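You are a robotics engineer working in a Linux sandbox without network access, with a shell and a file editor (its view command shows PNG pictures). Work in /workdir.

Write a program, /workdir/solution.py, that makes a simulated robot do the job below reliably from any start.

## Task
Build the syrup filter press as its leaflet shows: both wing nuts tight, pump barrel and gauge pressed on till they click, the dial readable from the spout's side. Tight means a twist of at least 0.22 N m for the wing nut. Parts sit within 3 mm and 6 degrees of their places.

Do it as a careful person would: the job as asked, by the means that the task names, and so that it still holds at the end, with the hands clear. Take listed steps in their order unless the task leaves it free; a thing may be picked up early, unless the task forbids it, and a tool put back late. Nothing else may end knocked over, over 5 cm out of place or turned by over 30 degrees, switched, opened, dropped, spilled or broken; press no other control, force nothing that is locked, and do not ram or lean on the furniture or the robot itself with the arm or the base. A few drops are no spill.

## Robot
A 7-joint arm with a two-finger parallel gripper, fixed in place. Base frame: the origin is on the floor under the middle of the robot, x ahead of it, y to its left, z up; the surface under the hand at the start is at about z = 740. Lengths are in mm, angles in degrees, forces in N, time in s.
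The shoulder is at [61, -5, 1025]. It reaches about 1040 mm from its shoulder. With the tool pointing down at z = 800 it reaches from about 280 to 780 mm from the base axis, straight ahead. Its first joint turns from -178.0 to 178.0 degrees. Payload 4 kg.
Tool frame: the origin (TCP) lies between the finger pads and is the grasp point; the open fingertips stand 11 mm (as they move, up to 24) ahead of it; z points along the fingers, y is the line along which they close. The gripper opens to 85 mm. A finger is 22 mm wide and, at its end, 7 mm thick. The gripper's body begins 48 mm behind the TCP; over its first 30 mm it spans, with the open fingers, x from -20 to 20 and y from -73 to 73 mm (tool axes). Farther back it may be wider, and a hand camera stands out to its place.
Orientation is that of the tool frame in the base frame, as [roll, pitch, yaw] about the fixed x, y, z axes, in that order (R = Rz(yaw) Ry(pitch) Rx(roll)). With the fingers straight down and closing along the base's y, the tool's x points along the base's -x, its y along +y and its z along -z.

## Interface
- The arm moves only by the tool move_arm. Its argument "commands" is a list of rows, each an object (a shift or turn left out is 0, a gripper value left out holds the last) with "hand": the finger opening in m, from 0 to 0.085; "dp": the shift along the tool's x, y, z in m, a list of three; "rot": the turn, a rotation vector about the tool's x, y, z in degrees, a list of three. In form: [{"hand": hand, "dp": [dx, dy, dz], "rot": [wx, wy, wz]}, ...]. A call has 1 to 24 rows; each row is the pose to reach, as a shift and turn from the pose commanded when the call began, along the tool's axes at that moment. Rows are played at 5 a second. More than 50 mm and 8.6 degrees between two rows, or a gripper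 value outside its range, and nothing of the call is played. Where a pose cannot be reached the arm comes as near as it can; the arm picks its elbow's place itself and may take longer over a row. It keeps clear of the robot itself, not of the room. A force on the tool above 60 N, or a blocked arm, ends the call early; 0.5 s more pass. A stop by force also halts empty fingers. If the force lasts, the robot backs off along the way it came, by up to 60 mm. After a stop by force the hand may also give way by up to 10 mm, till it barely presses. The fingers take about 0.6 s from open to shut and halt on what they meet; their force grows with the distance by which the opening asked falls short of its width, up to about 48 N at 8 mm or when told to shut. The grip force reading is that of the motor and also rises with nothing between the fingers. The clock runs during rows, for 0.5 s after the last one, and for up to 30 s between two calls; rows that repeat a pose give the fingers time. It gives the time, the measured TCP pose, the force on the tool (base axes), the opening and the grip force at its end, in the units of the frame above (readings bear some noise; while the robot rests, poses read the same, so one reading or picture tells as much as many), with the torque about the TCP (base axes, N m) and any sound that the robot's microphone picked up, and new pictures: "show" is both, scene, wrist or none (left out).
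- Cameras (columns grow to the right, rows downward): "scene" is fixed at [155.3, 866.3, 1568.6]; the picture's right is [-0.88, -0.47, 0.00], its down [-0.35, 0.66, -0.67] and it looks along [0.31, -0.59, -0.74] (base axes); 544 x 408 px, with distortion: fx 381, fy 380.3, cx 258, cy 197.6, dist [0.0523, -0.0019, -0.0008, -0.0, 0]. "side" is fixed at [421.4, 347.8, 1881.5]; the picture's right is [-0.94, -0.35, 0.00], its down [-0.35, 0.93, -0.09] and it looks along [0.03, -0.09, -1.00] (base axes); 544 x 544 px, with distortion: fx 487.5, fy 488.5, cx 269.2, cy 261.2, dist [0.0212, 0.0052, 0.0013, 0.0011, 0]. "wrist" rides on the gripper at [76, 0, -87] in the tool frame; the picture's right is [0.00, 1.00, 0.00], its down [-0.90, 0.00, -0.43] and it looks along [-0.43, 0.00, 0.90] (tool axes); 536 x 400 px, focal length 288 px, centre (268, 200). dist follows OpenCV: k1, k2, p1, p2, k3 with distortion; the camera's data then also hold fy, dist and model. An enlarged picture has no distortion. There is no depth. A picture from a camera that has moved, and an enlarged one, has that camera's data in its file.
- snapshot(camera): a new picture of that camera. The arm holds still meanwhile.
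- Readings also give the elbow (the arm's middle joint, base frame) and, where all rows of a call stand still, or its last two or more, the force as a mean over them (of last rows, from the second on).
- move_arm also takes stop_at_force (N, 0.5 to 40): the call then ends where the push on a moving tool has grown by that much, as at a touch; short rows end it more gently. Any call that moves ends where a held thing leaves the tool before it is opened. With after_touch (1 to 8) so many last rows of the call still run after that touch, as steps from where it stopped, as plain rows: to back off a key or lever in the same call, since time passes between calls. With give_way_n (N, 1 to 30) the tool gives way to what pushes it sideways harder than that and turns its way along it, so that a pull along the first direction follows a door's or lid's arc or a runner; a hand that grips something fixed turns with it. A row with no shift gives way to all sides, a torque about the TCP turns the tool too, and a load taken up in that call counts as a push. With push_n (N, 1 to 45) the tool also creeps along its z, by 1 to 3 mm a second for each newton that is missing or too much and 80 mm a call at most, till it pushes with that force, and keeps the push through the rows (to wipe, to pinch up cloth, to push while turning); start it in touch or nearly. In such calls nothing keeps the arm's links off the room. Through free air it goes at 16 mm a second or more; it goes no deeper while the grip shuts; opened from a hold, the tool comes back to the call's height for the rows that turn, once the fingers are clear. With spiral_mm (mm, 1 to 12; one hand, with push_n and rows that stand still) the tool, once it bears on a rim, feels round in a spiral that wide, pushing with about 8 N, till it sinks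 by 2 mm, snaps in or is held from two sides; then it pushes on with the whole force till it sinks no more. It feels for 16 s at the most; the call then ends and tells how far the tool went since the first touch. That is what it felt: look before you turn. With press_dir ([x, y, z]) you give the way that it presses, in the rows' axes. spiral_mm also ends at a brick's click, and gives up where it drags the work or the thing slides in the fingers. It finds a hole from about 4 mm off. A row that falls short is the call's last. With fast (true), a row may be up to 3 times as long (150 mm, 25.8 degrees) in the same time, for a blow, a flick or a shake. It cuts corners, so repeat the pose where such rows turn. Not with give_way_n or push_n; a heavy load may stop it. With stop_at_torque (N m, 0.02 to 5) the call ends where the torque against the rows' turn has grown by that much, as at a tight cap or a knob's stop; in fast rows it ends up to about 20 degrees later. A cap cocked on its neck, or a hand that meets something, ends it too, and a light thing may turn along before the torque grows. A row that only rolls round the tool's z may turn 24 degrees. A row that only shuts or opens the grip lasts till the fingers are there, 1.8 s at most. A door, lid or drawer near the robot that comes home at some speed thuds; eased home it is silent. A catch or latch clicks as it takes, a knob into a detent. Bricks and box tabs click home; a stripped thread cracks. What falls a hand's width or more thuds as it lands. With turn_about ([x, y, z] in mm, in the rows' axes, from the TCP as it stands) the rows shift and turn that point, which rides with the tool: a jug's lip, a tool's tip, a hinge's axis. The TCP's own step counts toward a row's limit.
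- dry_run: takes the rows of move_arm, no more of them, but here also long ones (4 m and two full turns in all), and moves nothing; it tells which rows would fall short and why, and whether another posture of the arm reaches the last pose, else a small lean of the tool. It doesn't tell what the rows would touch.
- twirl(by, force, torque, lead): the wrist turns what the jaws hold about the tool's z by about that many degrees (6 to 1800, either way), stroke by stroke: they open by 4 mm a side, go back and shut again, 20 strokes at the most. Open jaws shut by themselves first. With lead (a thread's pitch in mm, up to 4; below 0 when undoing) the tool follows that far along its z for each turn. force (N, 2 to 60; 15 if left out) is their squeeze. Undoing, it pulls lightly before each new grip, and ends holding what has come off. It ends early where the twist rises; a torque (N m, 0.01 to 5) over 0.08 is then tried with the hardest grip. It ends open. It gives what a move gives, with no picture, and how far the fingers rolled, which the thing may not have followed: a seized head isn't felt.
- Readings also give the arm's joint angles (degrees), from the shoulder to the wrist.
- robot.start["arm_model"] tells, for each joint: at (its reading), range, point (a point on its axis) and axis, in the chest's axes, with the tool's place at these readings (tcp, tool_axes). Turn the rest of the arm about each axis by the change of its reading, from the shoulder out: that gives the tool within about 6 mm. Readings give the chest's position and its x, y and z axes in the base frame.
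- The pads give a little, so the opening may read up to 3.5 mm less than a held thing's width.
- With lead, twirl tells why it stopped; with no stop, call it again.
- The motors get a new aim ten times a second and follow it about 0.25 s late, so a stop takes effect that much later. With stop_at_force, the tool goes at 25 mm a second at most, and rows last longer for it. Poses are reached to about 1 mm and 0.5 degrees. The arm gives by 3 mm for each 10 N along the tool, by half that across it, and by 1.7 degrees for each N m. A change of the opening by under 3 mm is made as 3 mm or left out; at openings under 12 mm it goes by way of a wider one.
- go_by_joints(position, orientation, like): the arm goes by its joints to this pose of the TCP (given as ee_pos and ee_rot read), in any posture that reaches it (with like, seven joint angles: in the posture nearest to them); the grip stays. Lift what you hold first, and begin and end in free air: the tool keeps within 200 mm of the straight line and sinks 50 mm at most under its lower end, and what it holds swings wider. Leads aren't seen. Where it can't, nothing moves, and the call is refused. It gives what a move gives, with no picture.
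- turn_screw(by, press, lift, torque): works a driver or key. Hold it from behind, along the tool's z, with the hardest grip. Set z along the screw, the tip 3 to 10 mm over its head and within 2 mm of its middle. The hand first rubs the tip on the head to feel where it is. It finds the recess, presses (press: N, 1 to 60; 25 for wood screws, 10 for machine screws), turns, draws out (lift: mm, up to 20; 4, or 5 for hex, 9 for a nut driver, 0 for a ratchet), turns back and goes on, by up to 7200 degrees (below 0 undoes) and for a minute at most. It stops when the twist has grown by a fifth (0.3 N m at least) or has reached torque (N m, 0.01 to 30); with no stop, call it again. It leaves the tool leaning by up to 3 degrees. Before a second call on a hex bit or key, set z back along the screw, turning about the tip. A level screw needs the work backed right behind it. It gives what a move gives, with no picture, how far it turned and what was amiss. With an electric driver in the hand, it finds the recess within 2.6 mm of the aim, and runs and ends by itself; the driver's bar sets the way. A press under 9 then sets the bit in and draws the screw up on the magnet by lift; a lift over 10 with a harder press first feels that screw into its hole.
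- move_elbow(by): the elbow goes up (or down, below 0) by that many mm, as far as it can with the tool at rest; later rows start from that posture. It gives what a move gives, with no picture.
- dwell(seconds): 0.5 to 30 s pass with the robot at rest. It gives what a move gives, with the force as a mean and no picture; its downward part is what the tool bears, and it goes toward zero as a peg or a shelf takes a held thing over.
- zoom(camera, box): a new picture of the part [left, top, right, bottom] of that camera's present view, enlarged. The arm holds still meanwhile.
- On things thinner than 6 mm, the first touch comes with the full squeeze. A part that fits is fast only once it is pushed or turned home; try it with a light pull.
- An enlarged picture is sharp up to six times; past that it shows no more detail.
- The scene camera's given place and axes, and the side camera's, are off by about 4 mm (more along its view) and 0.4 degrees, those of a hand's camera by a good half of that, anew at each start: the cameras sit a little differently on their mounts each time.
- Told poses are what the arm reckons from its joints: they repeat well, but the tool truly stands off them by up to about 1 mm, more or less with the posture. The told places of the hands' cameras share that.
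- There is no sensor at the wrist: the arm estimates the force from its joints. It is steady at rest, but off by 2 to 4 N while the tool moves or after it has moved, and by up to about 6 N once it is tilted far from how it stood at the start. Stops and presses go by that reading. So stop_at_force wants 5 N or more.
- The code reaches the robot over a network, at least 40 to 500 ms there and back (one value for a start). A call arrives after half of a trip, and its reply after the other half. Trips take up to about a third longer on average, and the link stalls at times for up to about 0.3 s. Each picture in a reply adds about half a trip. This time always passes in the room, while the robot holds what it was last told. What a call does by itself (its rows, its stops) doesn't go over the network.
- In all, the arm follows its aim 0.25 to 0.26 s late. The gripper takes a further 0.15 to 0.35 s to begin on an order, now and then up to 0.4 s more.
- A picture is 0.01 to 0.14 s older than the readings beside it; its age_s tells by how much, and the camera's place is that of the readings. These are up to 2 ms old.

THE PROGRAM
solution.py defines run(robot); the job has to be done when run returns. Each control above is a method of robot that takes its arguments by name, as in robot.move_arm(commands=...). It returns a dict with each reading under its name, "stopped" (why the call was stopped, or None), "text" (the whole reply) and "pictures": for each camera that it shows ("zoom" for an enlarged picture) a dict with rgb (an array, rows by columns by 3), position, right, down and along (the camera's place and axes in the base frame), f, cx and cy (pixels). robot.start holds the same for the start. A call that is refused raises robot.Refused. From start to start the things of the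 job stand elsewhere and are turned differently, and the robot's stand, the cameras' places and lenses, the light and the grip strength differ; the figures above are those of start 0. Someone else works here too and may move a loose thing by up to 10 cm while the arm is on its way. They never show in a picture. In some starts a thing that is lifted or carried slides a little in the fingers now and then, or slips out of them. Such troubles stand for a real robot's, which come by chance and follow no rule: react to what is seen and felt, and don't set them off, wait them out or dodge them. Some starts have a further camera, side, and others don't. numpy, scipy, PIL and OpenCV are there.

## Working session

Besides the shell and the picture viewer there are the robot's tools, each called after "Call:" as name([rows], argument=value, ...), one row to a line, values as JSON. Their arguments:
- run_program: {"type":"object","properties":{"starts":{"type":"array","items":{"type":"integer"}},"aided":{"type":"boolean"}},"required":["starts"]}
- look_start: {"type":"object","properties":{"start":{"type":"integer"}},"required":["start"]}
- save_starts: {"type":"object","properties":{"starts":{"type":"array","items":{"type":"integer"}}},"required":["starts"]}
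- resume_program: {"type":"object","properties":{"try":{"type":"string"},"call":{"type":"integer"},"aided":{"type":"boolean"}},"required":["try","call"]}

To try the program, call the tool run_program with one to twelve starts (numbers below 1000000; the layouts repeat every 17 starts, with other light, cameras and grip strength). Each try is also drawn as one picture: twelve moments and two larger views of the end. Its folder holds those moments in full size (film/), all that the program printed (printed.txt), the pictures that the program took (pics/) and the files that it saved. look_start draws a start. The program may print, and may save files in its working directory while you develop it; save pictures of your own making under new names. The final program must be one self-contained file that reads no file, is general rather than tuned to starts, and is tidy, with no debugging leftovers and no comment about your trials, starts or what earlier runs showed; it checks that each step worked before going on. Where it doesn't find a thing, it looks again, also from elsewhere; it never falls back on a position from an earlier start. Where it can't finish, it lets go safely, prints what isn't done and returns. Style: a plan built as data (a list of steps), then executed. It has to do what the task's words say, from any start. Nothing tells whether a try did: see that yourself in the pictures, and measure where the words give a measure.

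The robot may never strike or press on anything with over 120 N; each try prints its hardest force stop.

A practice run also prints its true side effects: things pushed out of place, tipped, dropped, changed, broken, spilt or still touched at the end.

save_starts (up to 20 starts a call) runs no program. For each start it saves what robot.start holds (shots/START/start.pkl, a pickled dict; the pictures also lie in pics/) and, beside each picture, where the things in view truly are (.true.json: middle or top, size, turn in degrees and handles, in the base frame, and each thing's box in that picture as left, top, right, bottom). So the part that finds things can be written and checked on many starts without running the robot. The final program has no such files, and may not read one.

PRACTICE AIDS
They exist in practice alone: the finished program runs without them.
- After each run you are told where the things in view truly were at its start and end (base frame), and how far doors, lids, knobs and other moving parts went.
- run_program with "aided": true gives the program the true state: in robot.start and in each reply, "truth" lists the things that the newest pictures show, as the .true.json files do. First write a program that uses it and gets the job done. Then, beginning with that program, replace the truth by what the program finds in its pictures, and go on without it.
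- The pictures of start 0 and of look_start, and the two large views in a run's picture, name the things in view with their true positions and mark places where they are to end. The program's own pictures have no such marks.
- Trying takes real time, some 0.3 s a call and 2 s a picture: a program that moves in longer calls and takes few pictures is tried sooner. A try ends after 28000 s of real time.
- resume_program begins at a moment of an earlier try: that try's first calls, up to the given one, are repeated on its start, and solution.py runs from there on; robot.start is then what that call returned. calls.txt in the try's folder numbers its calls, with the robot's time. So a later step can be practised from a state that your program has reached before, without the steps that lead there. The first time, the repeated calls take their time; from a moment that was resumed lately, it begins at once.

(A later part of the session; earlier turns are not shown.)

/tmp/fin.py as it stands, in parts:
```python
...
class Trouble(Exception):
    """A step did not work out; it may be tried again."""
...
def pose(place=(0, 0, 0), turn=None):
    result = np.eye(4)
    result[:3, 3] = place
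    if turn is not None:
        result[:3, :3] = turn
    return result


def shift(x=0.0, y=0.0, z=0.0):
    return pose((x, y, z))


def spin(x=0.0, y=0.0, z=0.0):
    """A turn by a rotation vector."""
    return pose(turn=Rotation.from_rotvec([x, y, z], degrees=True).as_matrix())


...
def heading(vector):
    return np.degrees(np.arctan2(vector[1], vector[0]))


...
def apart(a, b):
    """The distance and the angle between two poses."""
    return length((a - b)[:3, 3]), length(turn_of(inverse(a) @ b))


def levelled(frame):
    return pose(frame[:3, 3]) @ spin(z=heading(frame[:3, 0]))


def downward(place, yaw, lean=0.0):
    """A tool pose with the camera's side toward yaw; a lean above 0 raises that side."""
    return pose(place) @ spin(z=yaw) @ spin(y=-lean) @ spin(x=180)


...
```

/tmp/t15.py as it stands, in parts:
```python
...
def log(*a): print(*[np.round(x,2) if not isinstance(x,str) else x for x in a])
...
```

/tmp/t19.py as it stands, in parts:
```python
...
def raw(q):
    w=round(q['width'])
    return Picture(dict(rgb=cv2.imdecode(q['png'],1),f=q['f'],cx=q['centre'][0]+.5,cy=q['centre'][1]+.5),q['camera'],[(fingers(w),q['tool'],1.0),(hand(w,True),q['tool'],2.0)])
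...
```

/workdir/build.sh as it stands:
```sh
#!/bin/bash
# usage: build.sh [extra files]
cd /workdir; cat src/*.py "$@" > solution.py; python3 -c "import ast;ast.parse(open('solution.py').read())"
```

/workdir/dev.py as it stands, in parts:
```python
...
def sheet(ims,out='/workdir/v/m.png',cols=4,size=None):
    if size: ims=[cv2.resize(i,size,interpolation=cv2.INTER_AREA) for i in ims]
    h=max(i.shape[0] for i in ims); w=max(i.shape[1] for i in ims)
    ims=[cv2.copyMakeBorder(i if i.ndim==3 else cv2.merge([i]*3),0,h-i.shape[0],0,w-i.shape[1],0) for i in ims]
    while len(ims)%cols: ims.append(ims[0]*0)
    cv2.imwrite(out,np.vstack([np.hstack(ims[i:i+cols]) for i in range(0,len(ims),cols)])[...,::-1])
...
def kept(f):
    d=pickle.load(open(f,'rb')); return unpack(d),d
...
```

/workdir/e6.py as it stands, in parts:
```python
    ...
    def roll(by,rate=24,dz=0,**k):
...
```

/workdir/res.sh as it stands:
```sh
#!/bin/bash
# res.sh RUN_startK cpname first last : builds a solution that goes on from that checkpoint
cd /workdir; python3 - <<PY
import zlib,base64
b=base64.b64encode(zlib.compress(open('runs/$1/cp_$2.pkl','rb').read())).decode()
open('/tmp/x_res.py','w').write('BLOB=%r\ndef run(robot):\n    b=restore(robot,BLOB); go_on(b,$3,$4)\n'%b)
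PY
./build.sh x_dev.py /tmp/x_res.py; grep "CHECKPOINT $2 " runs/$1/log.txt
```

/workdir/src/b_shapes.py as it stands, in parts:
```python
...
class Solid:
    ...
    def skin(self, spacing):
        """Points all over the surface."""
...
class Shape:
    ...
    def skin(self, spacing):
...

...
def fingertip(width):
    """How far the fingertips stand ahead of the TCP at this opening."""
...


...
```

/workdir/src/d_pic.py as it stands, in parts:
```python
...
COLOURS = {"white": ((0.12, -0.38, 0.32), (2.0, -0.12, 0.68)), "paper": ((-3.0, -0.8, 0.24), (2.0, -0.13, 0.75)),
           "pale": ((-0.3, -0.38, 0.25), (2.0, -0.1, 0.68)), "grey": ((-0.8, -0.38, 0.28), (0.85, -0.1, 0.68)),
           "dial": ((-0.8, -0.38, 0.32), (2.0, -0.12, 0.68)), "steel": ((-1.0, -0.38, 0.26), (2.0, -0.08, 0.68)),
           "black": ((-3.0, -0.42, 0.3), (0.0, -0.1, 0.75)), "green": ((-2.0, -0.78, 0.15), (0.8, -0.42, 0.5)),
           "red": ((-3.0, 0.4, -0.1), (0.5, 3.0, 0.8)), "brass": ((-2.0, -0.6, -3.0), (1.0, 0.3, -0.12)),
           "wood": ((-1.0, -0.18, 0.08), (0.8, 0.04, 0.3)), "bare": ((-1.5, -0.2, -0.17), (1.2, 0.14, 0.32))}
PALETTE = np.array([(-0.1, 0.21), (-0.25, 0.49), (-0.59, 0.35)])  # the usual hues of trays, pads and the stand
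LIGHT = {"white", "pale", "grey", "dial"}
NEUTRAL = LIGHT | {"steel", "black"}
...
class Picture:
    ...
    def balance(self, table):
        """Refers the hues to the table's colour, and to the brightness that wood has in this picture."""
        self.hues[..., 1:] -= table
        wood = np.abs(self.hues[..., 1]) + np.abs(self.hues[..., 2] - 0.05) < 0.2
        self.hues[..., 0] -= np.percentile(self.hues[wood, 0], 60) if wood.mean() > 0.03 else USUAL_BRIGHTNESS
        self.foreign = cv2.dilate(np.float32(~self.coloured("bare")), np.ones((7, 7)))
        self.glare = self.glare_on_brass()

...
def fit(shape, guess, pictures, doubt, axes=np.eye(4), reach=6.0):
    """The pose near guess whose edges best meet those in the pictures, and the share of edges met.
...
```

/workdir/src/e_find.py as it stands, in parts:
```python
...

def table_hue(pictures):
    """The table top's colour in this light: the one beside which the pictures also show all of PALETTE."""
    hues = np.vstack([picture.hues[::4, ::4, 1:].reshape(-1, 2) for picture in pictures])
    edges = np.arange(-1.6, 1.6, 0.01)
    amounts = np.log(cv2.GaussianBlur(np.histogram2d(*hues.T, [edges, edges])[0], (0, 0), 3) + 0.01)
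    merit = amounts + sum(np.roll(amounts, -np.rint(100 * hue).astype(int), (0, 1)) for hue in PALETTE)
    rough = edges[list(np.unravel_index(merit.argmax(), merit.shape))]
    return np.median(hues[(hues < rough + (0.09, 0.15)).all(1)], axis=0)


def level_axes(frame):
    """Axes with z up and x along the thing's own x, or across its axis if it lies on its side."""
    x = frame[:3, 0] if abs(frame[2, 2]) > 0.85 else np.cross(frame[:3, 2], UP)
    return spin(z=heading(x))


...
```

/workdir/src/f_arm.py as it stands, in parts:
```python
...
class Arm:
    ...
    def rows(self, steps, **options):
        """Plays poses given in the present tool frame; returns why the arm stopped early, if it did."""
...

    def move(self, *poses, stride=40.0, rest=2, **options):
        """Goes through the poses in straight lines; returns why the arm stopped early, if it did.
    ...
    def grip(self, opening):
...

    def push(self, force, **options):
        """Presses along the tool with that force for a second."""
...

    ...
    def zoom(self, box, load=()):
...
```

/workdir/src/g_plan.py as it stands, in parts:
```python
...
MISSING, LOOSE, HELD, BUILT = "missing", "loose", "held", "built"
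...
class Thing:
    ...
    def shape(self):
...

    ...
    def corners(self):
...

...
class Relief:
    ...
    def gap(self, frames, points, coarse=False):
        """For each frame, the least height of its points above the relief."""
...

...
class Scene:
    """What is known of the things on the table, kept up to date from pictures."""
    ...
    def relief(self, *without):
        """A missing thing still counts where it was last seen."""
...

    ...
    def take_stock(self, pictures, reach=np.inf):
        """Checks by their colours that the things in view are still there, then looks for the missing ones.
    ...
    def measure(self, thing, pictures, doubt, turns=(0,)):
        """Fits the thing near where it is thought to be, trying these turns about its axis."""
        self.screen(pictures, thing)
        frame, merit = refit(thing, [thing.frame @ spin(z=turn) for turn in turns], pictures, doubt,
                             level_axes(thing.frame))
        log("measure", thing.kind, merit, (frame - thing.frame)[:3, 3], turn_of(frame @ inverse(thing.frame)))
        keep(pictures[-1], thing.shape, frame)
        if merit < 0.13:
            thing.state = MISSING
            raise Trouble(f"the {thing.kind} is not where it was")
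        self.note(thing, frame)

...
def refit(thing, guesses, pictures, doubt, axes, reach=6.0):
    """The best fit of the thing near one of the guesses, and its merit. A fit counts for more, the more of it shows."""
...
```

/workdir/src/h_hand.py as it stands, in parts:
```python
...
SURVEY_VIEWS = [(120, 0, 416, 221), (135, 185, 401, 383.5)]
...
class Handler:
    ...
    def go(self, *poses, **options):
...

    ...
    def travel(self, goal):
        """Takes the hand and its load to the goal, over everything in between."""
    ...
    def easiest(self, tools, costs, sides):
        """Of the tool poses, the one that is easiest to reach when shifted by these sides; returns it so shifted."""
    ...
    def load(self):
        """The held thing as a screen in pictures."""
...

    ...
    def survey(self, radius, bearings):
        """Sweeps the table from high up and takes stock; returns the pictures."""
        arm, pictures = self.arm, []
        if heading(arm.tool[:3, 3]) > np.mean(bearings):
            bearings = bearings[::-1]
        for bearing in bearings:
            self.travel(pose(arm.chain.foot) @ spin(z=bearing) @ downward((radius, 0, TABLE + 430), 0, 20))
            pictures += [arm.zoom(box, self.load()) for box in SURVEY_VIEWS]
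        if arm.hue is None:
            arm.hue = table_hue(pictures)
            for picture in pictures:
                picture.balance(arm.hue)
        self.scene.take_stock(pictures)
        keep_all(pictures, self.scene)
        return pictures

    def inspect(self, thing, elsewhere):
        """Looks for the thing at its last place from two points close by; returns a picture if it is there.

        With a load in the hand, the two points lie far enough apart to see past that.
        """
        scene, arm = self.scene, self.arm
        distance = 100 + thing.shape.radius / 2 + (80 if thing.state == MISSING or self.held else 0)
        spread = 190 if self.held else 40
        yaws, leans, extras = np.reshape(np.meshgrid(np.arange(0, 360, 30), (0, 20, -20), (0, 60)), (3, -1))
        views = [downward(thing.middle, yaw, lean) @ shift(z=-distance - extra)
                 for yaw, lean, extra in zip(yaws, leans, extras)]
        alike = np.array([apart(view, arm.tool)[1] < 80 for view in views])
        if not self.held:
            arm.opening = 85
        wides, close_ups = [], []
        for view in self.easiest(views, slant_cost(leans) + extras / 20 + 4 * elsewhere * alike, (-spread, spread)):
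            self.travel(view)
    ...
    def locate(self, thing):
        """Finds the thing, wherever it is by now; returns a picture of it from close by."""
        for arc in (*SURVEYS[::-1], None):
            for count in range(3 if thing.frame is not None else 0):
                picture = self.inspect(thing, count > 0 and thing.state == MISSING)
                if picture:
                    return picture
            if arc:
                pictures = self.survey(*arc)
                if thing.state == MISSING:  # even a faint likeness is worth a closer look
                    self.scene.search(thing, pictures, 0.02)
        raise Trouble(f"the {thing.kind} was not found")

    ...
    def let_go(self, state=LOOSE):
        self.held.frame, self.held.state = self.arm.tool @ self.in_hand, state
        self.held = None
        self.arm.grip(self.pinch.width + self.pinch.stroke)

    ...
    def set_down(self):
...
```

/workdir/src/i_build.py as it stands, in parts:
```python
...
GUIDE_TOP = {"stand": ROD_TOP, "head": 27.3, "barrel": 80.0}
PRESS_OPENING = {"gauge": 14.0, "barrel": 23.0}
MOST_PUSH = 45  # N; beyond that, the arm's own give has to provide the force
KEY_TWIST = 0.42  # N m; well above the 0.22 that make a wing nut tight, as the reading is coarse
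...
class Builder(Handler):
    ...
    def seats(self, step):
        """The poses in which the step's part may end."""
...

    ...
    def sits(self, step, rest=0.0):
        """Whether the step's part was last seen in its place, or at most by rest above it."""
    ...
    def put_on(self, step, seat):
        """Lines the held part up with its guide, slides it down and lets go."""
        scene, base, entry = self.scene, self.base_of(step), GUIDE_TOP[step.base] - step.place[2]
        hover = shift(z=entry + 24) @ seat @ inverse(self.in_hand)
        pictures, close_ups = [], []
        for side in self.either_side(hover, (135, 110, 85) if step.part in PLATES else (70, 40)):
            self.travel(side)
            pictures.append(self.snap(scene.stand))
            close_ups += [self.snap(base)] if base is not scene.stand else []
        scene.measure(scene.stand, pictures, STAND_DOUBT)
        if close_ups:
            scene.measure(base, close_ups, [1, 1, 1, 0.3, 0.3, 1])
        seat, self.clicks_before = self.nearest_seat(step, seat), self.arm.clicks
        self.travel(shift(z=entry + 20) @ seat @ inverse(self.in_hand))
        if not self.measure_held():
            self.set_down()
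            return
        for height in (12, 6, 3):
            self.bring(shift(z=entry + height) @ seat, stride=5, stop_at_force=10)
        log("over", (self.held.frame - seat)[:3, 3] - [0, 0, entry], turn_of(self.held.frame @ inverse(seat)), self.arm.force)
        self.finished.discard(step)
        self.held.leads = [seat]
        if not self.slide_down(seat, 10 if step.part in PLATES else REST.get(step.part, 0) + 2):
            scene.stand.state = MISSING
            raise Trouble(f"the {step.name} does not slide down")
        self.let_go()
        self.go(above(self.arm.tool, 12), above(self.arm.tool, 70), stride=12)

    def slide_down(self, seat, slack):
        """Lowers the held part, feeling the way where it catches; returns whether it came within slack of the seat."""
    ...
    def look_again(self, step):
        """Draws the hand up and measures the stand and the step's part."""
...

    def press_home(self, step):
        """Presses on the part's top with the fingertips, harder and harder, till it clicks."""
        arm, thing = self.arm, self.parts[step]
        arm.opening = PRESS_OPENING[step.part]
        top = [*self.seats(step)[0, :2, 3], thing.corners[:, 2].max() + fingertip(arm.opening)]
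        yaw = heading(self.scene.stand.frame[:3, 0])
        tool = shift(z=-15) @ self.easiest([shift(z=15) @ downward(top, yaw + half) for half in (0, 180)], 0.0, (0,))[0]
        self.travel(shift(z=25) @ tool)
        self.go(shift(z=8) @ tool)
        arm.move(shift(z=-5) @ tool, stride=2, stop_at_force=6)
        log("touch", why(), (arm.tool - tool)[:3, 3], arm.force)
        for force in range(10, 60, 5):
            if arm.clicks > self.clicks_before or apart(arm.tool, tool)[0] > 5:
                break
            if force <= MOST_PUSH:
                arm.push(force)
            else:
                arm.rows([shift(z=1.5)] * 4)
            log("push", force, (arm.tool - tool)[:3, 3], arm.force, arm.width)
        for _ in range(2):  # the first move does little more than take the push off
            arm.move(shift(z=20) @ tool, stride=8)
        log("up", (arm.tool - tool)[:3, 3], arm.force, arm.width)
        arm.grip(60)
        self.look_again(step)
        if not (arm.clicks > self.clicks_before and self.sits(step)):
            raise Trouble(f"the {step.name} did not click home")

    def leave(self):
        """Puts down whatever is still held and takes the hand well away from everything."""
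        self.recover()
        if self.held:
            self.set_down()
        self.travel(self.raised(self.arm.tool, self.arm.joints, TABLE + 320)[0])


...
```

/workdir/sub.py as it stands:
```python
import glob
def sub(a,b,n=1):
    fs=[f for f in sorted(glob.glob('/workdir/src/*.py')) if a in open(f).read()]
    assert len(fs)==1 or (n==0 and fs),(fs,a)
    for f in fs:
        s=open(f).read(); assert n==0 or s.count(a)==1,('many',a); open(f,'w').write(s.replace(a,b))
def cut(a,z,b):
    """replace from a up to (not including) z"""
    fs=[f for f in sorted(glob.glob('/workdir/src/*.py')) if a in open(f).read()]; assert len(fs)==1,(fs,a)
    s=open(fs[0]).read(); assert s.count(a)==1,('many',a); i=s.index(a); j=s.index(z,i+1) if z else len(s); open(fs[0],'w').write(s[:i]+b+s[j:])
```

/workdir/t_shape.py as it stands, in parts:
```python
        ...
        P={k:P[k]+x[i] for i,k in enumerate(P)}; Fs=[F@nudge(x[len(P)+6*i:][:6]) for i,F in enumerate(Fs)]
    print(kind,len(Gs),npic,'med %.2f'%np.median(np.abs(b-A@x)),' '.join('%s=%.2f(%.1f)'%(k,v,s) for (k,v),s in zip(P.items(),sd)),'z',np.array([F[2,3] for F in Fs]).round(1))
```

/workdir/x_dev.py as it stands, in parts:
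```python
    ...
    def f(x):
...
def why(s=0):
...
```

```bash
cd /workdir && export OMP_NUM_THREADS=1 && python3 - <<'E'
from sub import *
cut('''def table_hue(pictures):''','''def level_axes''','''def table_hue(pictures):
    """The hue to which COLOURS refer in this light: the one beside which the pictures show all of PALETTE."""
    hues = np.vstack([picture.hues[::4, ::4, 1:].reshape(-1, 2) for picture in pictures])
    edges = np.arange(-1.6, 1.6, 0.01)
    amounts = np.log(cv2.GaussianBlur(np.histogram2d(*hues.T, [edges, edges])[0], (0, 0), 3) + 0.01)
    merit = sum(np.roll(amounts, -np.rint(100 * hue).astype(int), (0, 1)) for hue in PALETTE)
    return edges[list(np.unravel_index(merit.argmax(), merit.shape))]


''')
sub('''PALETTE = np.array([(-0.1, 0.21), (-0.25, 0.49), (-0.59, 0.35)])  # the usual hues of trays, pads and the stand
''','''PALETTE = np.array([(0, -0.02), (-0.1, 0.19), (-0.25, 0.47), (-0.59, 0.33)])  # table, trays, pads and stand
''')
# a lost load has fallen
sub('''        self.held.frame, self.held.state = self.arm.tool @ self.in_hand, state
        self.held = None
''','''        thing, self.held = self.held, None
        thing.frame, thing.state = self.arm.tool @ self.in_hand, state
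        if state == MISSING:  # it has fallen onto whatever is under it
            fall = self.scene.relief(thing).gap(thing.frame, thing.shape.skin(8))[0]
            thing.frame = shift(z=-max(0, fall)) @ thing.frame
''')
sub('''            if arc:
                pictures = self.survey(*arc)
''','''            if arc:
                if self.held:  # a survey passes beyond the table's edge
                    self.set_down()
                pictures = self.survey(*arc)
''')
sub('''            pictures += [arm.zoom(box, self.load()) for box in SURVEY_VIEWS]''','''            pictures += [arm.zoom(box) for box in SURVEY_VIEWS]''')
sub('''        frame, merit = refit(thing, [thing.frame @ spin(z=turn) for turn in turns], pictures, doubt,
                             level_axes(thing.frame))
''','''        axes = level_axes(thing.frame)
        frame, merit = refit(thing, [thing.frame @ spin(z=turn) for turn in turns], pictures, doubt, axes)
        if thing is self.stand and merit < 0.55:  # it may have been pushed
            pushed = fit(thing.shape, thing.frame, pictures, [15, 15, 1, 0.2, 0.2, 8], axes, reach=35)[0]
            frame, merit = refit(thing, [frame, pushed], pictures, doubt, axes)
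''')
E
cat > /tmp/t23.py <<'E'
exec(open('/tmp/t15.py').read().split("if __name__")[0])
exec(open('/tmp/t19.py').read().split("if __name__")[0])
d=pickle.load(open('runs/027_start99/s001.pkl','rb')); pics=[raw(q) for q in d['pics']]
h=table_hue(pics); print(h)
for p in pics: p.balance(h)
Scene().take_stock(pics)
for n in (155,163,171,179,187):
    p,k=kept('runs/027_start100/k%03d.pkl'%n); sc=Scene(); sc.stand.frame=levelled(k['frame']); sc.stand.state=LOOSE
    if n==155: sc.stand.frame=pose((384,422,740))@spin(z=-40)
    p.hand=p.screens; sc.measure(sc.stand,[p],[3,3,1,.2,.2,2]); print('   ->',sc.stand.frame[:3,3],heading(sc.stand.frame[:3,0]))
E
python3 /tmp/t23.py
```

```text
[ 0.44 -0.6 ]
search stand 0.66 [510.15 179.67 738.96] 0.03
search pad 0.77 [476.99 598.67 759.7 ] 2.45
search pad 0.8 [477.14 511.09 758.76] 3.69
search pad 0.31 [477.97 423.09 758.48] 0.44
search pad 0.31 [477.97 423.09 758.48] 0.44
search leaflet 0.74 [789.34 215.01 740.14] 0.01
search head 0.67 [479.15 -59.81 757.3 ] 0.62
search waffle 0.61 [ 479.93 -179.18  755.56] 0.21
search frame 0.63 [478.02  28.59 755.87] 0.26
search frame 0.67 [ 609.1  -243.09  755.17] 5.29
search plunger 0.67 [689.97 -58.38 740.68] 0.6
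search barrel 0.43 [620.15 -72.72 760.11] 87.31
search gauge 0.08 [ 612.8  -308.06  751.48] 36.17
search nut 0.64 [611.96 483.14 751.75] 85.81
search nut 0.64 [609.33 357.24 742.6 ] 2.97
search pad tray 0.09 [519.95 465.01 738.92] 0.03
search plate tray 0.38 [ 520.27 -104.27  739.96] 0.08
search pad 0.31 [477.97 423.09 758.48] 0.44
search pad 0.04 [511.31 377.55 761.07] 35.44
search gauge 0.19 [597.56 -15.8  745.39] 6.57
search pad tray 0.18 [519.92 464.99 738.93] 0.03
measure stand 0.7 [ 3.89 -8.92 -0.7 ] [-0.2  -0.01 -6.74]
   -> [387.89 413.08 740.  ] -46.740213871177424
measure stand 0.72 [ 6.54 -7.53 -0.14] [-0.19  0.13  0.05]
   -> [387.57 412.92 740.  ] -46.51928825038371
measure stand 0.68 [ 4.69 -5.26 -0.01] [-0.11  0.09 -0.05]
   -> [387.7  413.28 740.  ] -46.663946259679925
measure stand 0.65 [ 4.51 -5.36 -0.79] [-0.2   0.06  0.02]
   -> [387.39 413.3  740.  ] -46.55185740225439
measure stand 0.66 [ 3.22 -4.16 -0.54] [-0.12  0.09 -0.08]
   -> [387.54 413.04 740.  ] -46.59267005178707
```

Call:
save_starts(starts=[1000,1001,1002,1003,1004,1005,1006,1007,1008,1009,1010,1011,1012,1013,1014,1015,1016,1017,1018,1019])

```text
shots/1000: start.pkl, pics/000_scene.true.json, pics/000_wrist.true.json, pics/000_side.true.json
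shots/1001: start.pkl, pics/000_scene.true.json, pics/000_wrist.true.json, pics/000_side.true.json
shots/1002: start.pkl, pics/000_scene.true.json, pics/000_wrist.true.json, pics/000_side.true.json
shots/1003: start.pkl, pics/000_scene.true.json, pics/000_wrist.true.json, pics/000_side.true.json
shots/1004: start.pkl, pics/000_scene.true.json, pics/000_wrist.true.json, pics/000_side.true.json
shots/1005: start.pkl, pics/000_scene.true.json, pics/000_wrist.true.json, pics/000_side.true.json
shots/1006: start.pkl, pics/000_scene.true.json, pics/000_wrist.true.json, pics/000_side.true.json
shots/1007: start.pkl, pics/000_scene.true.json, pics/000_wrist.true.json, pics/000_side.true.json
shots/1008: start.pkl, pics/000_scene.true.json, pics/000_wrist.true.json, pics/000_side.true.json
shots/1009: start.pkl, pics/000_scene.true.json, pics/000_wrist.true.json, pics/000_side.true.json
shots/1010: start.pkl, pics/000_scene.true.json, pics/000_wrist.true.json, pics/000_side.true.json
shots/1011: start.pkl, pics/000_scene.true.json, pics/000_wrist.true.json, pics/000_side.true.json
shots/1012: start.pkl, pics/000_scene.true.json, pics/000_wrist.true.json, pics/000_side.true.json
shots/1013: start.pkl, pics/000_scene.true.json, pics/000_wrist.true.json, pics/000_side.true.json
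shots/1014: start.pkl, pics/000_scene.true.json, pics/000_wrist.true.json, pics/000_side.true.json
shots/1015: start.pkl, pics/000_scene.true.json, pics/000_wrist.true.json, pics/000_side.true.json
shots/1016: start.pkl, pics/000_scene.true.json, pics/000_wrist.true.json, pics/000_side.true.json
shots/1017: start.pkl, pics/000_scene.true.json, pics/000_wrist.true.json, pics/000_side.true.json
shots/1018: start.pkl, pics/000_scene.true.json, pics/000_wrist.true.json, pics/000_side.true.json
shots/1019: start.pkl, pics/000_scene.true.json, pics/000_wrist.true.json, pics/000_side.true.json
```

```bash
cd /workdir && export OMP_NUM_THREADS=1 && python3 - <<'E'
from sub import *
sub('''        self.hues[..., 1:] -= table
''','''        self.hues[..., 1:] -= table
        clipped = cv2.GaussianBlur(self.rgb, (0, 0), 0.8) > 247  # overexposed: as near to white as it may be
        hues, white = self.hues[..., 1:], PALETTE[2]
        np.copyto(hues, white, where=clipped[..., ::2] & (hues < white) | clipped[..., 1:2] & (hues > white))
''')
E
python3 /tmp/t23.py | head -22
```

```text
[ 0.44 -0.6 ]
search stand 0.66 [510.15 179.67 738.96] 0.03
search pad 0.77 [476.99 598.67 759.7 ] 2.45
search pad 0.79 [477.99 335.08 757.94] 0.1
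search pad 0.67 [477.94 423.07 758.53] 0.74
search pad 0.8 [477.16 511.1  758.73] 3.62
search leaflet 0.74 [789.34 215.01 740.14] 0.01
search head 0.67 [479.15 -59.81 757.3 ] 0.62
search waffle 0.61 [ 479.93 -179.18  755.56] 0.21
search frame 0.63 [478.02  28.59 755.87] 0.26
search frame 0.67 [ 609.09 -243.06  755.22] 5.33
search plunger 0.67 [689.97 -58.38 740.68] 0.6
search barrel 0.43 [620.18 -72.73 760.12] 87.32
search gauge 0.54 [595.34 -13.82 744.88] 0.75
search nut 0.64 [611.96 483.14 751.75] 85.81
search nut 0.64 [609.33 357.24 742.6 ] 2.97
search pad tray 0.45 [519.93 465.   738.96] 0.02
search plate tray 0.42 [ 520.27 -104.27  739.97] 0.08
measure stand 0.7 [ 3.89 -8.92 -0.7 ] [-0.2  -0.01 -6.74]
   -> [387.89 413.08 740.  ] -46.740213871177424
measure stand 0.72 [ 6.54 -7.53 -0.14] [-0.19  0.13  0.05]
   -> [387.57 412.92 740.  ] -46.51928825038371
```

Call:
save_starts(starts=[1020,1021,1022,1023,1024,1025,1026,1027,1028,1029,1030,1031,1032,1033,1034,1035,1036,1037,1038,1039])

```text
shots/1020: start.pkl, pics/000_scene.true.json, pics/000_wrist.true.json, pics/000_side.true.json
shots/1021: start.pkl, pics/000_scene.true.json, pics/000_wrist.true.json, pics/000_side.true.json
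shots/1022: start.pkl, pics/000_scene.true.json, pics/000_wrist.true.json, pics/000_side.true.json
shots/1023: start.pkl, pics/000_scene.true.json, pics/000_wrist.true.json, pics/000_side.true.json
shots/1024: start.pkl, pics/000_scene.true.json, pics/000_wrist.true.json, pics/000_side.true.json
shots/1025: start.pkl, pics/000_scene.true.json, pics/000_wrist.true.json, pics/000_side.true.json
shots/1026: start.pkl, pics/000_scene.true.json, pics/000_wrist.true.json, pics/000_side.true.json
shots/1027: start.pkl, pics/000_scene.true.json, pics/000_wrist.true.json, pics/000_side.true.json
shots/1028: start.pkl, pics/000_scene.true.json, pics/000_wrist.true.json, pics/000_side.true.json
shots/1029: start.pkl, pics/000_scene.true.json, pics/000_wrist.true.json, pics/000_side.true.json
shots/1030: start.pkl, pics/000_scene.true.json, pics/000_wrist.true.json, pics/000_side.true.json
shots/1031: start.pkl, pics/000_scene.true.json, pics/000_wrist.true.json, pics/000_side.true.json
shots/1032: start.pkl, pics/000_scene.true.json, pics/000_wrist.true.json, pics/000_side.true.json
shots/1033: start.pkl, pics/000_scene.true.json, pics/000_wrist.true.json, pics/000_side.true.json
shots/1034: start.pkl, pics/000_scene.true.json, pics/000_wrist.true.json, pics/000_side.true.json
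shots/1035: start.pkl, pics/000_scene.true.json, pics/000_wrist.true.json, pics/000_side.true.json
shots/1036: start.pkl, pics/000_scene.true.json, pics/000_wrist.true.json, pics/000_side.true.json
shots/1037: start.pkl, pics/000_scene.true.json, pics/000_wrist.true.json, pics/000_side.true.json
shots/1038: start.pkl, pics/000_scene.true.json, pics/000_wrist.true.json, pics/000_side.true.json
shots/1039: start.pkl, pics/000_scene.true.json, pics/000_wrist.true.json, pics/000_side.true.json
```

Call:
save_starts(starts=[1040,1041,1042,1043,1044,1045,1046,1047,1048,1049,1050,1051,1052,1053,1054,1055,1056,1057,1058,1059])

```text
shots/1040: start.pkl, pics/000_scene.true.json, pics/000_wrist.true.json, pics/000_side.true.json
shots/1041: start.pkl, pics/000_scene.true.json, pics/000_wrist.true.json, pics/000_side.true.json
shots/1042: start.pkl, pics/000_scene.true.json, pics/000_wrist.true.json, pics/000_side.true.json
shots/1043: start.pkl, pics/000_scene.true.json, pics/000_wrist.true.json, pics/000_side.true.json
shots/1044: start.pkl, pics/000_scene.true.json, pics/000_wrist.true.json, pics/000_side.true.json
shots/1045: start.pkl, pics/000_scene.true.json, pics/000_wrist.true.json, pics/000_side.true.json
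shots/1046: start.pkl, pics/000_scene.true.json, pics/000_wrist.true.json, pics/000_side.true.json
shots/1047: start.pkl, pics/000_scene.true.json, pics/000_wrist.true.json, pics/000_side.true.json
shots/1048: start.pkl, pics/000_scene.true.json, pics/000_wrist.true.json, pics/000_side.true.json
shots/1049: start.pkl, pics/000_scene.true.json, pics/000_wrist.true.json, pics/000_side.true.json
shots/1050: start.pkl, pics/000_scene.true.json, pics/000_wrist.true.json, pics/000_side.true.json
shots/1051: start.pkl, pics/000_scene.true.json, pics/000_wrist.true.json, pics/000_side.true.json
shots/1052: start.pkl, pics/000_scene.true.json, pics/000_wrist.true.json, pics/000_side.true.json
shots/1053: start.pkl, pics/000_scene.true.json, pics/000_wrist.true.json, pics/000_side.true.json
shots/1054: start.pkl, pics/000_scene.true.json, pics/000_wrist.true.json, pics/000_side.true.json
shots/1055: start.pkl, pics/000_scene.true.json, pics/000_wrist.true.json, pics/000_side.true.json
shots/1056: start.pkl, pics/000_scene.true.json, pics/000_wrist.true.json, pics/000_side.true.json
shots/1057: start.pkl, pics/000_scene.true.json, pics/000_wrist.true.json, pics/000_side.true.json
shots/1058: start.pkl, pics/000_scene.true.json, pics/000_wrist.true.json, pics/000_side.true.json
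shots/1059: start.pkl, pics/000_scene.true.json, pics/000_wrist.true.json, pics/000_side.true.json
```

Call:
save_starts(starts=[1060,1061,1062,1063,1064,1065,1066,1067,1068,1069,1070,1071,1072,1073,1074,1075,1076,1077,1078,1079])

```text
shots/1060: start.pkl, pics/000_scene.true.json, pics/000_wrist.true.json, pics/000_side.true.json
shots/1061: start.pkl, pics/000_scene.true.json, pics/000_wrist.true.json, pics/000_side.true.json
shots/1062: start.pkl, pics/000_scene.true.json, pics/000_wrist.true.json, pics/000_side.true.json
shots/1063: start.pkl, pics/000_scene.true.json, pics/000_wrist.true.json, pics/000_side.true.json
shots/1064: start.pkl, pics/000_scene.true.json, pics/000_wrist.true.json, pics/000_side.true.json
shots/1065: start.pkl, pics/000_scene.true.json, pics/000_wrist.true.json, pics/000_side.true.json
shots/1066: start.pkl, pics/000_scene.true.json, pics/000_wrist.true.json, pics/000_side.true.json
shots/1067: start.pkl, pics/000_scene.true.json, pics/000_wrist.true.json, pics/000_side.true.json
shots/1068: start.pkl, pics/000_scene.true.json, pics/000_wrist.true.json, pics/000_side.true.json
shots/1069: start.pkl, pics/000_scene.true.json, pics/000_wrist.true.json, pics/000_side.true.json
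shots/1070: start.pkl, pics/000_scene.true.json, pics/000_wrist.true.json, pics/000_side.true.json
shots/1071: start.pkl, pics/000_scene.true.json, pics/000_wrist.true.json, pics/000_side.true.json
shots/1072: start.pkl, pics/000_scene.true.json, pics/000_wrist.true.json, pics/000_side.true.json
shots/1073: start.pkl, pics/000_scene.true.json, pics/000_wrist.true.json, pics/000_side.true.json
shots/1074: start.pkl, pics/000_scene.true.json, pics/000_wrist.true.json, pics/000_side.true.json
shots/1075: start.pkl, pics/000_scene.true.json, pics/000_wrist.true.json, pics/000_side.true.json
shots/1076: start.pkl, pics/000_scene.true.json, pics/000_wrist.true.json, pics/000_side.true.json
shots/1077: start.pkl, pics/000_scene.true.json, pics/000_wrist.true.json, pics/000_side.true.json
shots/1078: start.pkl, pics/000_scene.true.json, pics/000_wrist.true.json, pics/000_side.true.json
shots/1079: start.pkl, pics/000_scene.true.json, pics/000_wrist.true.json, pics/000_side.true.json
```

```bash
cd /workdir && export OMP_NUM_THREADS=1 && cat > /tmp/t24.py <<'E'
import os,sys; os.chdir('/workdir'); sys.path.insert(0,'/workdir')
from dev import *
from scipy.ndimage import gaussian_filter
ims=[];R=[]
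for s in range(1000,1080):
    rgb=cv2.imread('shots/%d/pics/000_wrist.png'%s)[...,::-1].copy(); f=cv2.GaussianBlur(rgb.astype('f4'),(0,0),1.5)+6
    h=np.log(np.dstack([f[...,0]/f[...,1],f[...,2]/f[...,1]]))[:260].reshape(-1,2)
    e=np.arange(-1.6,1.6,.01); H=cv2.GaussianBlur(np.histogram2d(*h.T,[e,e])[0],(0,0),2)
    A=np.log(H+.01); m=2*A+np.roll(A,(25,-49),(0,1)); t=e[list(np.unravel_index(m.argmax(),m.shape))]
    g=rgb[...,1].astype('f4'); noise=np.median(np.abs(g-cv2.medianBlur(rgb[...,1].copy(),3)+np.random.uniform(-.5,.5,g.shape)))
    gr=lambda a:np.hypot(*np.gradient(a)); sharp=np.percentile(gr(gaussian_filter(g,.6)),99.7)/np.percentile(gr(gaussian_filter(g,2)),99.7)
    R.append([s,*t,np.median(g),(rgb.max(2)>250).mean(),noise,sharp])
    im=cv2.resize(rgb,(134,100),interpolation=cv2.INTER_AREA); cv2.putText(im,str(s-1000),(2,14),0,.5,(0,0,255),2); ims.append(im)
sheet(ims,cols=10); R=np.array(R)
for i,n in enumerate(('r/g','b/g','bright','clipped','noise','sharp'),1):
    o=np.argsort(R[:,i]); print(n,'med %.2f'%np.median(R[:,i]),'low',[(int(R[k,0]-1000),round(float(R[k,i]),2)) for k in o[:4]],'high',[(int(R[k,0]-1000),round(float(R[k,i]),2)) for k in o[-4:]])
E
python3 /tmp/t24.py
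```

```text
r/g med 0.26 low [(62, 0.18), (5, 0.2), (28, 0.2), (21, 0.21)] high [(8, 0.32), (32, 0.33), (0, 0.34), (7, 0.34)]
b/g med -0.52 low [(2, -0.62), (15, -0.61), (8, -0.6), (32, -0.6)] high [(14, -0.47), (59, -0.47), (5, -0.47), (75, -0.47)]
bright med 118.50 low [(24, 89.0), (41, 91.0), (23, 94.0), (2, 94.0)] high [(39, 148.0), (47, 148.0), (60, 151.0), (14, 176.0)]
clipped med 0.01 low [(31, 0.0), (28, 0.0), (52, 0.0), (41, 0.0)] high [(60, 0.16), (46, 0.18), (0, 0.28), (14, 0.32)]
noise med 0.63 low [(63, 0.41), (56, 0.41), (72, 0.41), (19, 0.42)] high [(33, 1.21), (43, 1.24), (52, 1.25), (47, 1.26)]
sharp med 2.20 low [(55, 1.8), (70, 1.81), (41, 1.81), (59, 1.81)] high [(35, 2.6), (11, 2.6), (12, 2.62), (1, 2.64)]
```

View /workdir/v/m.png

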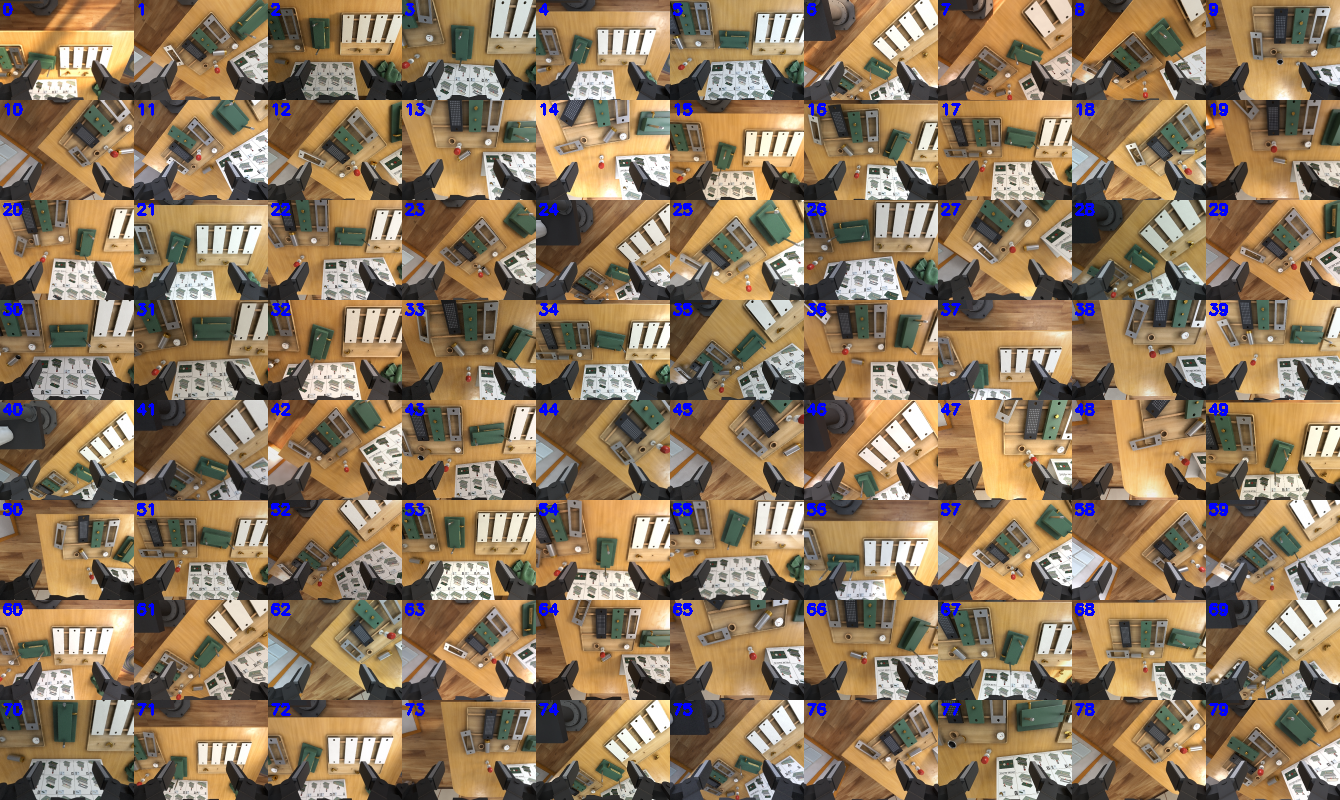

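```bash
cd /workdir && export OMP_NUM_THREADS=1 && python3 - <<'E'
from sub import *
sub('''            raise Trouble(f"the {step.name} does not slide down")
        self.let_go()
''','''            raise Trouble(f"the {step.name} does not slide down")
        if "press_home" in step.finish:
            self.press(self.arm.tool)
        self.let_go()
''')
cut('''    def press_home(self, step):''','''    def leave(self):''','''    def press(self, tool):
        """Presses down harder and harder till there is a click or the hand strays from this pose, then eases off."""
        arm, down = self.arm, -self.arm.tool[2, :3]
        for force in range(10, 60, 5):
            if arm.clicks > self.clicks_before or apart(arm.tool, tool)[0] > 5:
                break
            if force <= MOST_PUSH:
                arm.push(force, press_dir=list(down))
            else:
                arm.rows([pose(1.5 * down)] * 4)
            log("push", force, (arm.tool - tool)[:3, 3], arm.force, arm.width)
        arm.push(2, press_dir=list(down))
        log("eased", (arm.tool - tool)[:3, 3], arm.force, arm.width)

    def press_home(self, step):
        """Checks that the part has clicked home; if it has not, presses on its top with the fingertips."""
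        arm, thing = self.arm, self.parts[step]
        if arm.clicks == self.clicks_before:
            arm.opening = PRESS_OPENING[step.part]
            top = [*self.seats(step)[0, :2, 3], thing.corners[:, 2].max() + fingertip(arm.opening) + 15]
            yaw = heading(self.scene.stand.frame[:3, 0])
            tool = shift(z=-15) @ self.easiest([downward(top, yaw + half) for half in (0, 180)], 0.0, (0,))[0]
            self.travel(shift(z=25) @ tool)
            self.go(shift(z=8) @ tool)
            arm.move(shift(z=-5) @ tool, stride=2, stop_at_force=6)
            log("touch", why(), (arm.tool - tool)[:3, 3], arm.force)
            self.press(tool)
            arm.move(shift(z=20) @ tool, stride=8)
            arm.grip(60)
        self.look_again(step)
        if not (arm.clicks > self.clicks_before and self.sits(step)):
            raise Trouble(f"the {step.name} did not click home")

''')
sub('''np.meshgrid(np.arange(0, 360, 30), (0, 20, -20), (0, 60))''','''np.meshgrid(np.arange(0, 360, 30), (0, 20, -20, 45, -45), (0, 60))''')
E
./res.sh 027_start95 10 10 13
```

```text
 1248 CHECKPOINT 10 call 566 cpu 223
```

Call:
resume_program(try="027_start95", call=566)

```text
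start 95: the program ran to its end; ended at 1614 s after 244 calls; force stops 0; side effects: none; picture: runs/032_start95/film.png
truly, at the start (base frame, mm): filter press stand middle [509.0, 186.0, 809.0], turned -89.0 degrees; filter pad middle [428.0, 597.0, 760.0], turned 0.0 degrees; open frame middle [424.0, 25.0, 764.0], turned 0.0 degrees; filter pad middle [428.0, 509.0, 760.0], turned 0.0 degrees; waffle plate middle [423.0, -151.0, 764.0], turned 0.0 degrees; filter pad middle [428.0, 421.0, 760.0], turned 0.0 degrees; open frame middle [350.0, -250.0, 761.0], turned 155.0 degrees; filter pad middle [428.0, 333.0, 760.0], turned 0.0 degrees; head plate middle [423.0, -63.0, 771.0], turned 0.0 degrees; pump plunger middle [575.0, -144.0, 798.0], turned 13.0 degrees; wing nut middle [645.0, 466.0, 749.0], turned 142.0 degrees; wing nut middle [558.0, 355.0, 757.0], turned -90.0 degrees; pump barrel middle [644.0, -121.0, 756.0], turned -143.0 degrees; pressure gauge middle [554.0, 8.0, 760.0], turned -90.0 degrees; filter pad tray middle [470.0, 465.0, 749.0], turned -90.0 degrees
truly, at the end (base frame, mm): filter press stand middle [509.0, 187.0, 809.0], turned -89.0 degrees; filter pad middle [510.0, 187.0, 843.0], turned -89.0 degrees; open frame middle [510.0, 187.0, 835.0], turned 91.0 degrees; filter pad middle [510.0, 186.0, 809.0], turned -89.0 degrees; waffle plate middle [510.0, 188.0, 818.0], turned 91.0 degrees; filter pad middle [510.0, 188.0, 826.0], turned -89.0 degrees; open frame middle [510.0, 187.0, 801.0], turned -89.0 degrees; filter pad middle [510.0, 186.0, 792.0], turned -89.0 degrees; head plate middle [509.0, 186.0, 859.0], turned -89.0 degrees; pump plunger middle [509.0, 207.0, 931.0], turned 90.0 degrees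; wing nut middle [508.0, 252.0, 873.0], turned 10.0 degrees; wing nut middle [510.0, 121.0, 873.0], turned -160.0 degrees; pump barrel middle [509.0, 207.0, 902.0], turned 2.0 degrees; pressure gauge middle [510.0, 163.0, 876.0], turned -90.0 degrees; filter press leaflet middle [720.0, 202.0, 873.0], turned -90.0 degrees; filter pad tray middle [470.0, 465.0, 749.0], turned -90.0 degrees
```

```bash
cd /workdir; grep -v "CHECK\|tray\|search\| grip \|held\|measure" runs/028_start95/log.txt | cut -c1-130 | head -50
```

```text
grep: runs/028_start95/log.txt: No such file or directory
```

```bash
cd /workdir && grep -v "CHECK\|tray\|search\| grip \|held\|measure" runs/032_start95/log.txt | cut -c1-130 | head -50; ls -l --time-style=full-iso runs/032_start95/{k001.pkl,log.txt,film.png} | cut -c30-
```

```text
 1247 ===== gauge
 1260 straddle None [0.1 0.4 -0.1] 76.00
 1273 twirl the twist at the wrist rose to the torque asked for 1.00 74.70 55.20
 1276 sits second wing nut [0.3 -0.5 -0.3] 0.77 0.77
 1288 straddle None [0.4 0.9 0.3] 16.50
 1300 key 49 [0.0 1.3 1.5 1.5 1.3 1.8 3.1 6.3 8.0]
 1304 sits first wing nut [0.0 0.4 -0.0] 0.25 0.25
 1312 straddle None [-0.2 -0.0 -0.2] -12.40
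 1320 key 43 [0.0 0.8 0.7 0.7 2.4 6.4 6.6]
 1324 sits second wing nut [0.1 0.1 0.3] 0.50 0.50
 1330 sits gauge [44.2 -156.0 -114.5] 2.25 0.83
 1345 gripped 35.60 39.70 [-1.3 -0.4 0.3]
 1364 over [-0.1 -0.1 2.7] [0.3 0.1 0.1] [-0.9 0.0 -0.8]
 1366 slide None [0.4 0.1 2.8] [-4.3 -0.8 8.4]
 1367 push 10 [0.1 0.0 0.0] [-4.4 -0.9 8.9] 35.60
 1369 push 15 [0.0 0.0 -0.1] [-6.0 -1.4 14.2] 35.60
 1371 push 20 [0.0 0.0 -0.2] [-7.5 -2.0 19.7] 35.60
 1372    HEARD snap
 1372 push 25 [-0.2 -0.3 -1.5] [-8.2 -2.4 24.1] 35.20
 1374 eased [-0.1 -0.3 -1.5] [-1.4 0.2 -0.2] 35.20
 1382 sits gauge [-0.4 -0.1 0.8] 0.48 0.43
 1386 sits gauge [-0.3 -0.1 1.5] 0.66 0.08
 1386 ===== pump barrel
 1391 sits pump barrel [158.2 -361.1 -106.2] 89.05 89.05
 1412 gripped 80.00 47.60 [-1.9 0.7 0.5]
 1426 down TOUCH [-0.0 0.2 -1.0] [-1.5 0.4 1.6] slant 10.00
 1434 sits pump barrel [62.3 -308.0 -99.9] 87.27 87.27
 1454 gripped 32.40 43.90 [-0.5 -1.2 -0.7]
 1475 down TOUCH [0.5 0.4 -1.3] [-0.9 -0.3 3.5] slant 69.70
 1488 sits pump barrel [28.5 -285.5 -115.6] 0.05 0.05
 1508 gripped 32.40 44.30 [-1.3 0.2 -0.2]
 1527 over [-0.2 -0.1 3.1] [-0.1 -0.1 -0.2] [-0.3 0.4 -2.1]
 1529 slide TOUCH [0.3 -0.2 4.3] [-0.9 0.5 -4.1]
 1530 push 10 [0.2 0.1 -0.2] [-3.8 -1.0 8.8] 32.40
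 1532 push 15 [0.4 0.1 -0.5] [-4.9 -1.6 13.8] 32.40
 1534 push 20 [0.6 0.5 -0.8] [-5.9 -2.0 18.5] 32.40
 1535 push 25 [0.3 1.6 -3.1] [-8.7 -0.6 23.9] 32.00
 1537 push 30 [0.3 1.7 -3.4] [-9.5 -1.0 28.7] 32.00
 1539    HEARD snap
 1539 push 35 [-0.3 1.2 -15.5] [-9.6 -3.0 24.9] 32.00
 1540 eased [-0.2 1.3 -15.9] [-3.4 0.6 0.5] 31.60
 1548 sits pump barrel [0.2 -0.1 0.1] 0.15 0.15
 1555 sits pump barrel [-0.4 0.2 -0.9] 0.19 0.19
 1555 ===== plunger
 1563 sits plunger [66.8 -351.7 -132.6] 0.08 0.08
 1577 gripped 29.60 38.80 [-0.1 0.5 -0.4]
 1594 over [0.2 0.3 2.4] [0.1 -0.1 -0.3] [-1.1 0.0 -1.5]
 1599 slide None [0.3 -0.0 -0.7] [-0.8 -0.1 3.9]
 1607 sits plunger [0.2 0.6 -0.5] 0.55 0.55
839 1970-01-01 00:00:00.000000000 +0000 runs/032_start95/film.png
321 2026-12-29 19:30:09.205911064 +0000 runs/032_start95/k001.pkl
183 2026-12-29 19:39:07.364420470 +0000 runs/032_start95/log.txt
```

```bash
cd /workdir && export OMP_NUM_THREADS=1 && python3 - <<'E'
from sub import *
sub('''        if "press_home" in step.finish:
            self.press(self.arm.tool)
''','')
cut('''    def press(self, tool):''','''    def leave(self):''','''    def press_home(self, step):
        """Presses on the part's top, harder and harder, till it clicks."""
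        arm, thing = self.arm, self.parts[step]
        arm.opening, ahead = PRESSED_WITH[step.part]
        place = [*self.seats(step)[0, :2, 3], thing.corners[:, 2].max() + ahead + 15]
        yaw = heading(self.scene.stand.frame[:3, 0])
        near = self.easiest([downward(place, yaw + half) for half in (0, 180)], 0.0, (0,))[0]
        self.travel(shift(z=10 + fingertip(arm.opening) - ahead) @ near)
        self.go(near, stride=5, stop_at_force=10)
        arm.move(shift(z=-23) @ near, stride=2, stop_at_force=6)
        touch = arm.tool
        log("touch", why(), (arm.tool - near)[:3, 3] + [0, 0, 15], arm.force)
        for force in range(10, 60, 5):
            if arm.clicks > self.clicks_before or apart(arm.tool, touch)[0] > 7:
                break
            if force <= MOST_PUSH:
                arm.push(force)
            else:
                arm.rows([shift(z=1.5)] * 4)
            log("push", force, (arm.tool - touch)[:3, 3], arm.force, arm.width)
        for _ in range(2):  # the first move does little more than take the push off
            arm.move(shift(z=5) @ near, stride=8)
        log("up", (arm.tool - near)[:3, 3], arm.force, arm.width)
        arm.grip(85)
        self.look_again(step)
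        if not (arm.clicks > self.clicks_before and self.sits(step)):
            raise Trouble(f"the {step.name} did not click home")

''')
sub('''PRESS_OPENING = {"gauge": 14.0, "barrel": 23.0}
''','''# The gauge is pressed with the fingertips, the barrel with the palm: the opening, and how far that is ahead of the TCP.
PRESSED_WITH = {"gauge": (14.0, fingertip(14.0)), "barrel": (85.0, -50.0)}
''')
E
./res.sh 027_start95 10 10 13
```

```text
 1248 CHECKPOINT 10 call 566 cpu 223
```

Call:
resume_program(try="027_start95", call=566)

```text
start 95: the program ran to its end; ended at 1640 s after 253 calls; force stops 1, the hardest at 60 N; side effects: none; picture: runs/033_start95/film.png
truly, at the start (base frame, mm): filter press stand middle [509.0, 186.0, 809.0], turned -89.0 degrees; filter pad middle [428.0, 597.0, 760.0], turned 0.0 degrees; open frame middle [424.0, 25.0, 764.0], turned 0.0 degrees; filter pad middle [428.0, 509.0, 760.0], turned 0.0 degrees; waffle plate middle [423.0, -151.0, 764.0], turned 0.0 degrees; filter pad middle [428.0, 421.0, 760.0], turned 0.0 degrees; open frame middle [350.0, -250.0, 761.0], turned 155.0 degrees; filter pad middle [428.0, 333.0, 760.0], turned 0.0 degrees; head plate middle [423.0, -63.0, 771.0], turned 0.0 degrees; pump plunger middle [575.0, -144.0, 798.0], turned 13.0 degrees; wing nut middle [645.0, 466.0, 749.0], turned 142.0 degrees; wing nut middle [558.0, 355.0, 757.0], turned -90.0 degrees; pump barrel middle [644.0, -121.0, 756.0], turned -143.0 degrees; pressure gauge middle [554.0, 8.0, 760.0], turned -90.0 degrees; filter pad tray middle [470.0, 465.0, 749.0], turned -90.0 degrees
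truly, at the end (base frame, mm): filter press stand middle [509.0, 186.0, 809.0], turned -89.0 degrees; filter pad middle [510.0, 187.0, 843.0], turned -89.0 degrees; open frame middle [510.0, 187.0, 835.0], turned 91.0 degrees; filter pad middle [510.0, 186.0, 809.0], turned -89.0 degrees; waffle plate middle [510.0, 188.0, 818.0], turned 91.0 degrees; filter pad middle [510.0, 188.0, 826.0], turned -89.0 degrees; open frame middle [510.0, 187.0, 801.0], turned -89.0 degrees; filter pad middle [510.0, 186.0, 792.0], turned -89.0 degrees; head plate middle [509.0, 186.0, 859.0], turned -89.0 degrees; pump plunger middle [509.0, 207.0, 931.0], turned 49.0 degrees; wing nut middle [508.0, 252.0, 873.0], turned 10.0 degrees; wing nut middle [510.0, 121.0, 873.0], turned -154.0 degrees; pump barrel middle [509.0, 207.0, 902.0], turned 16.0 degrees; pressure gauge middle [510.0, 163.0, 876.0], turned -89.0 degrees; filter press leaflet middle [720.0, 202.0, 873.0], turned -90.0 degrees; filter pad tray middle [470.0, 465.0, 749.0], turned -90.0 degrees
```

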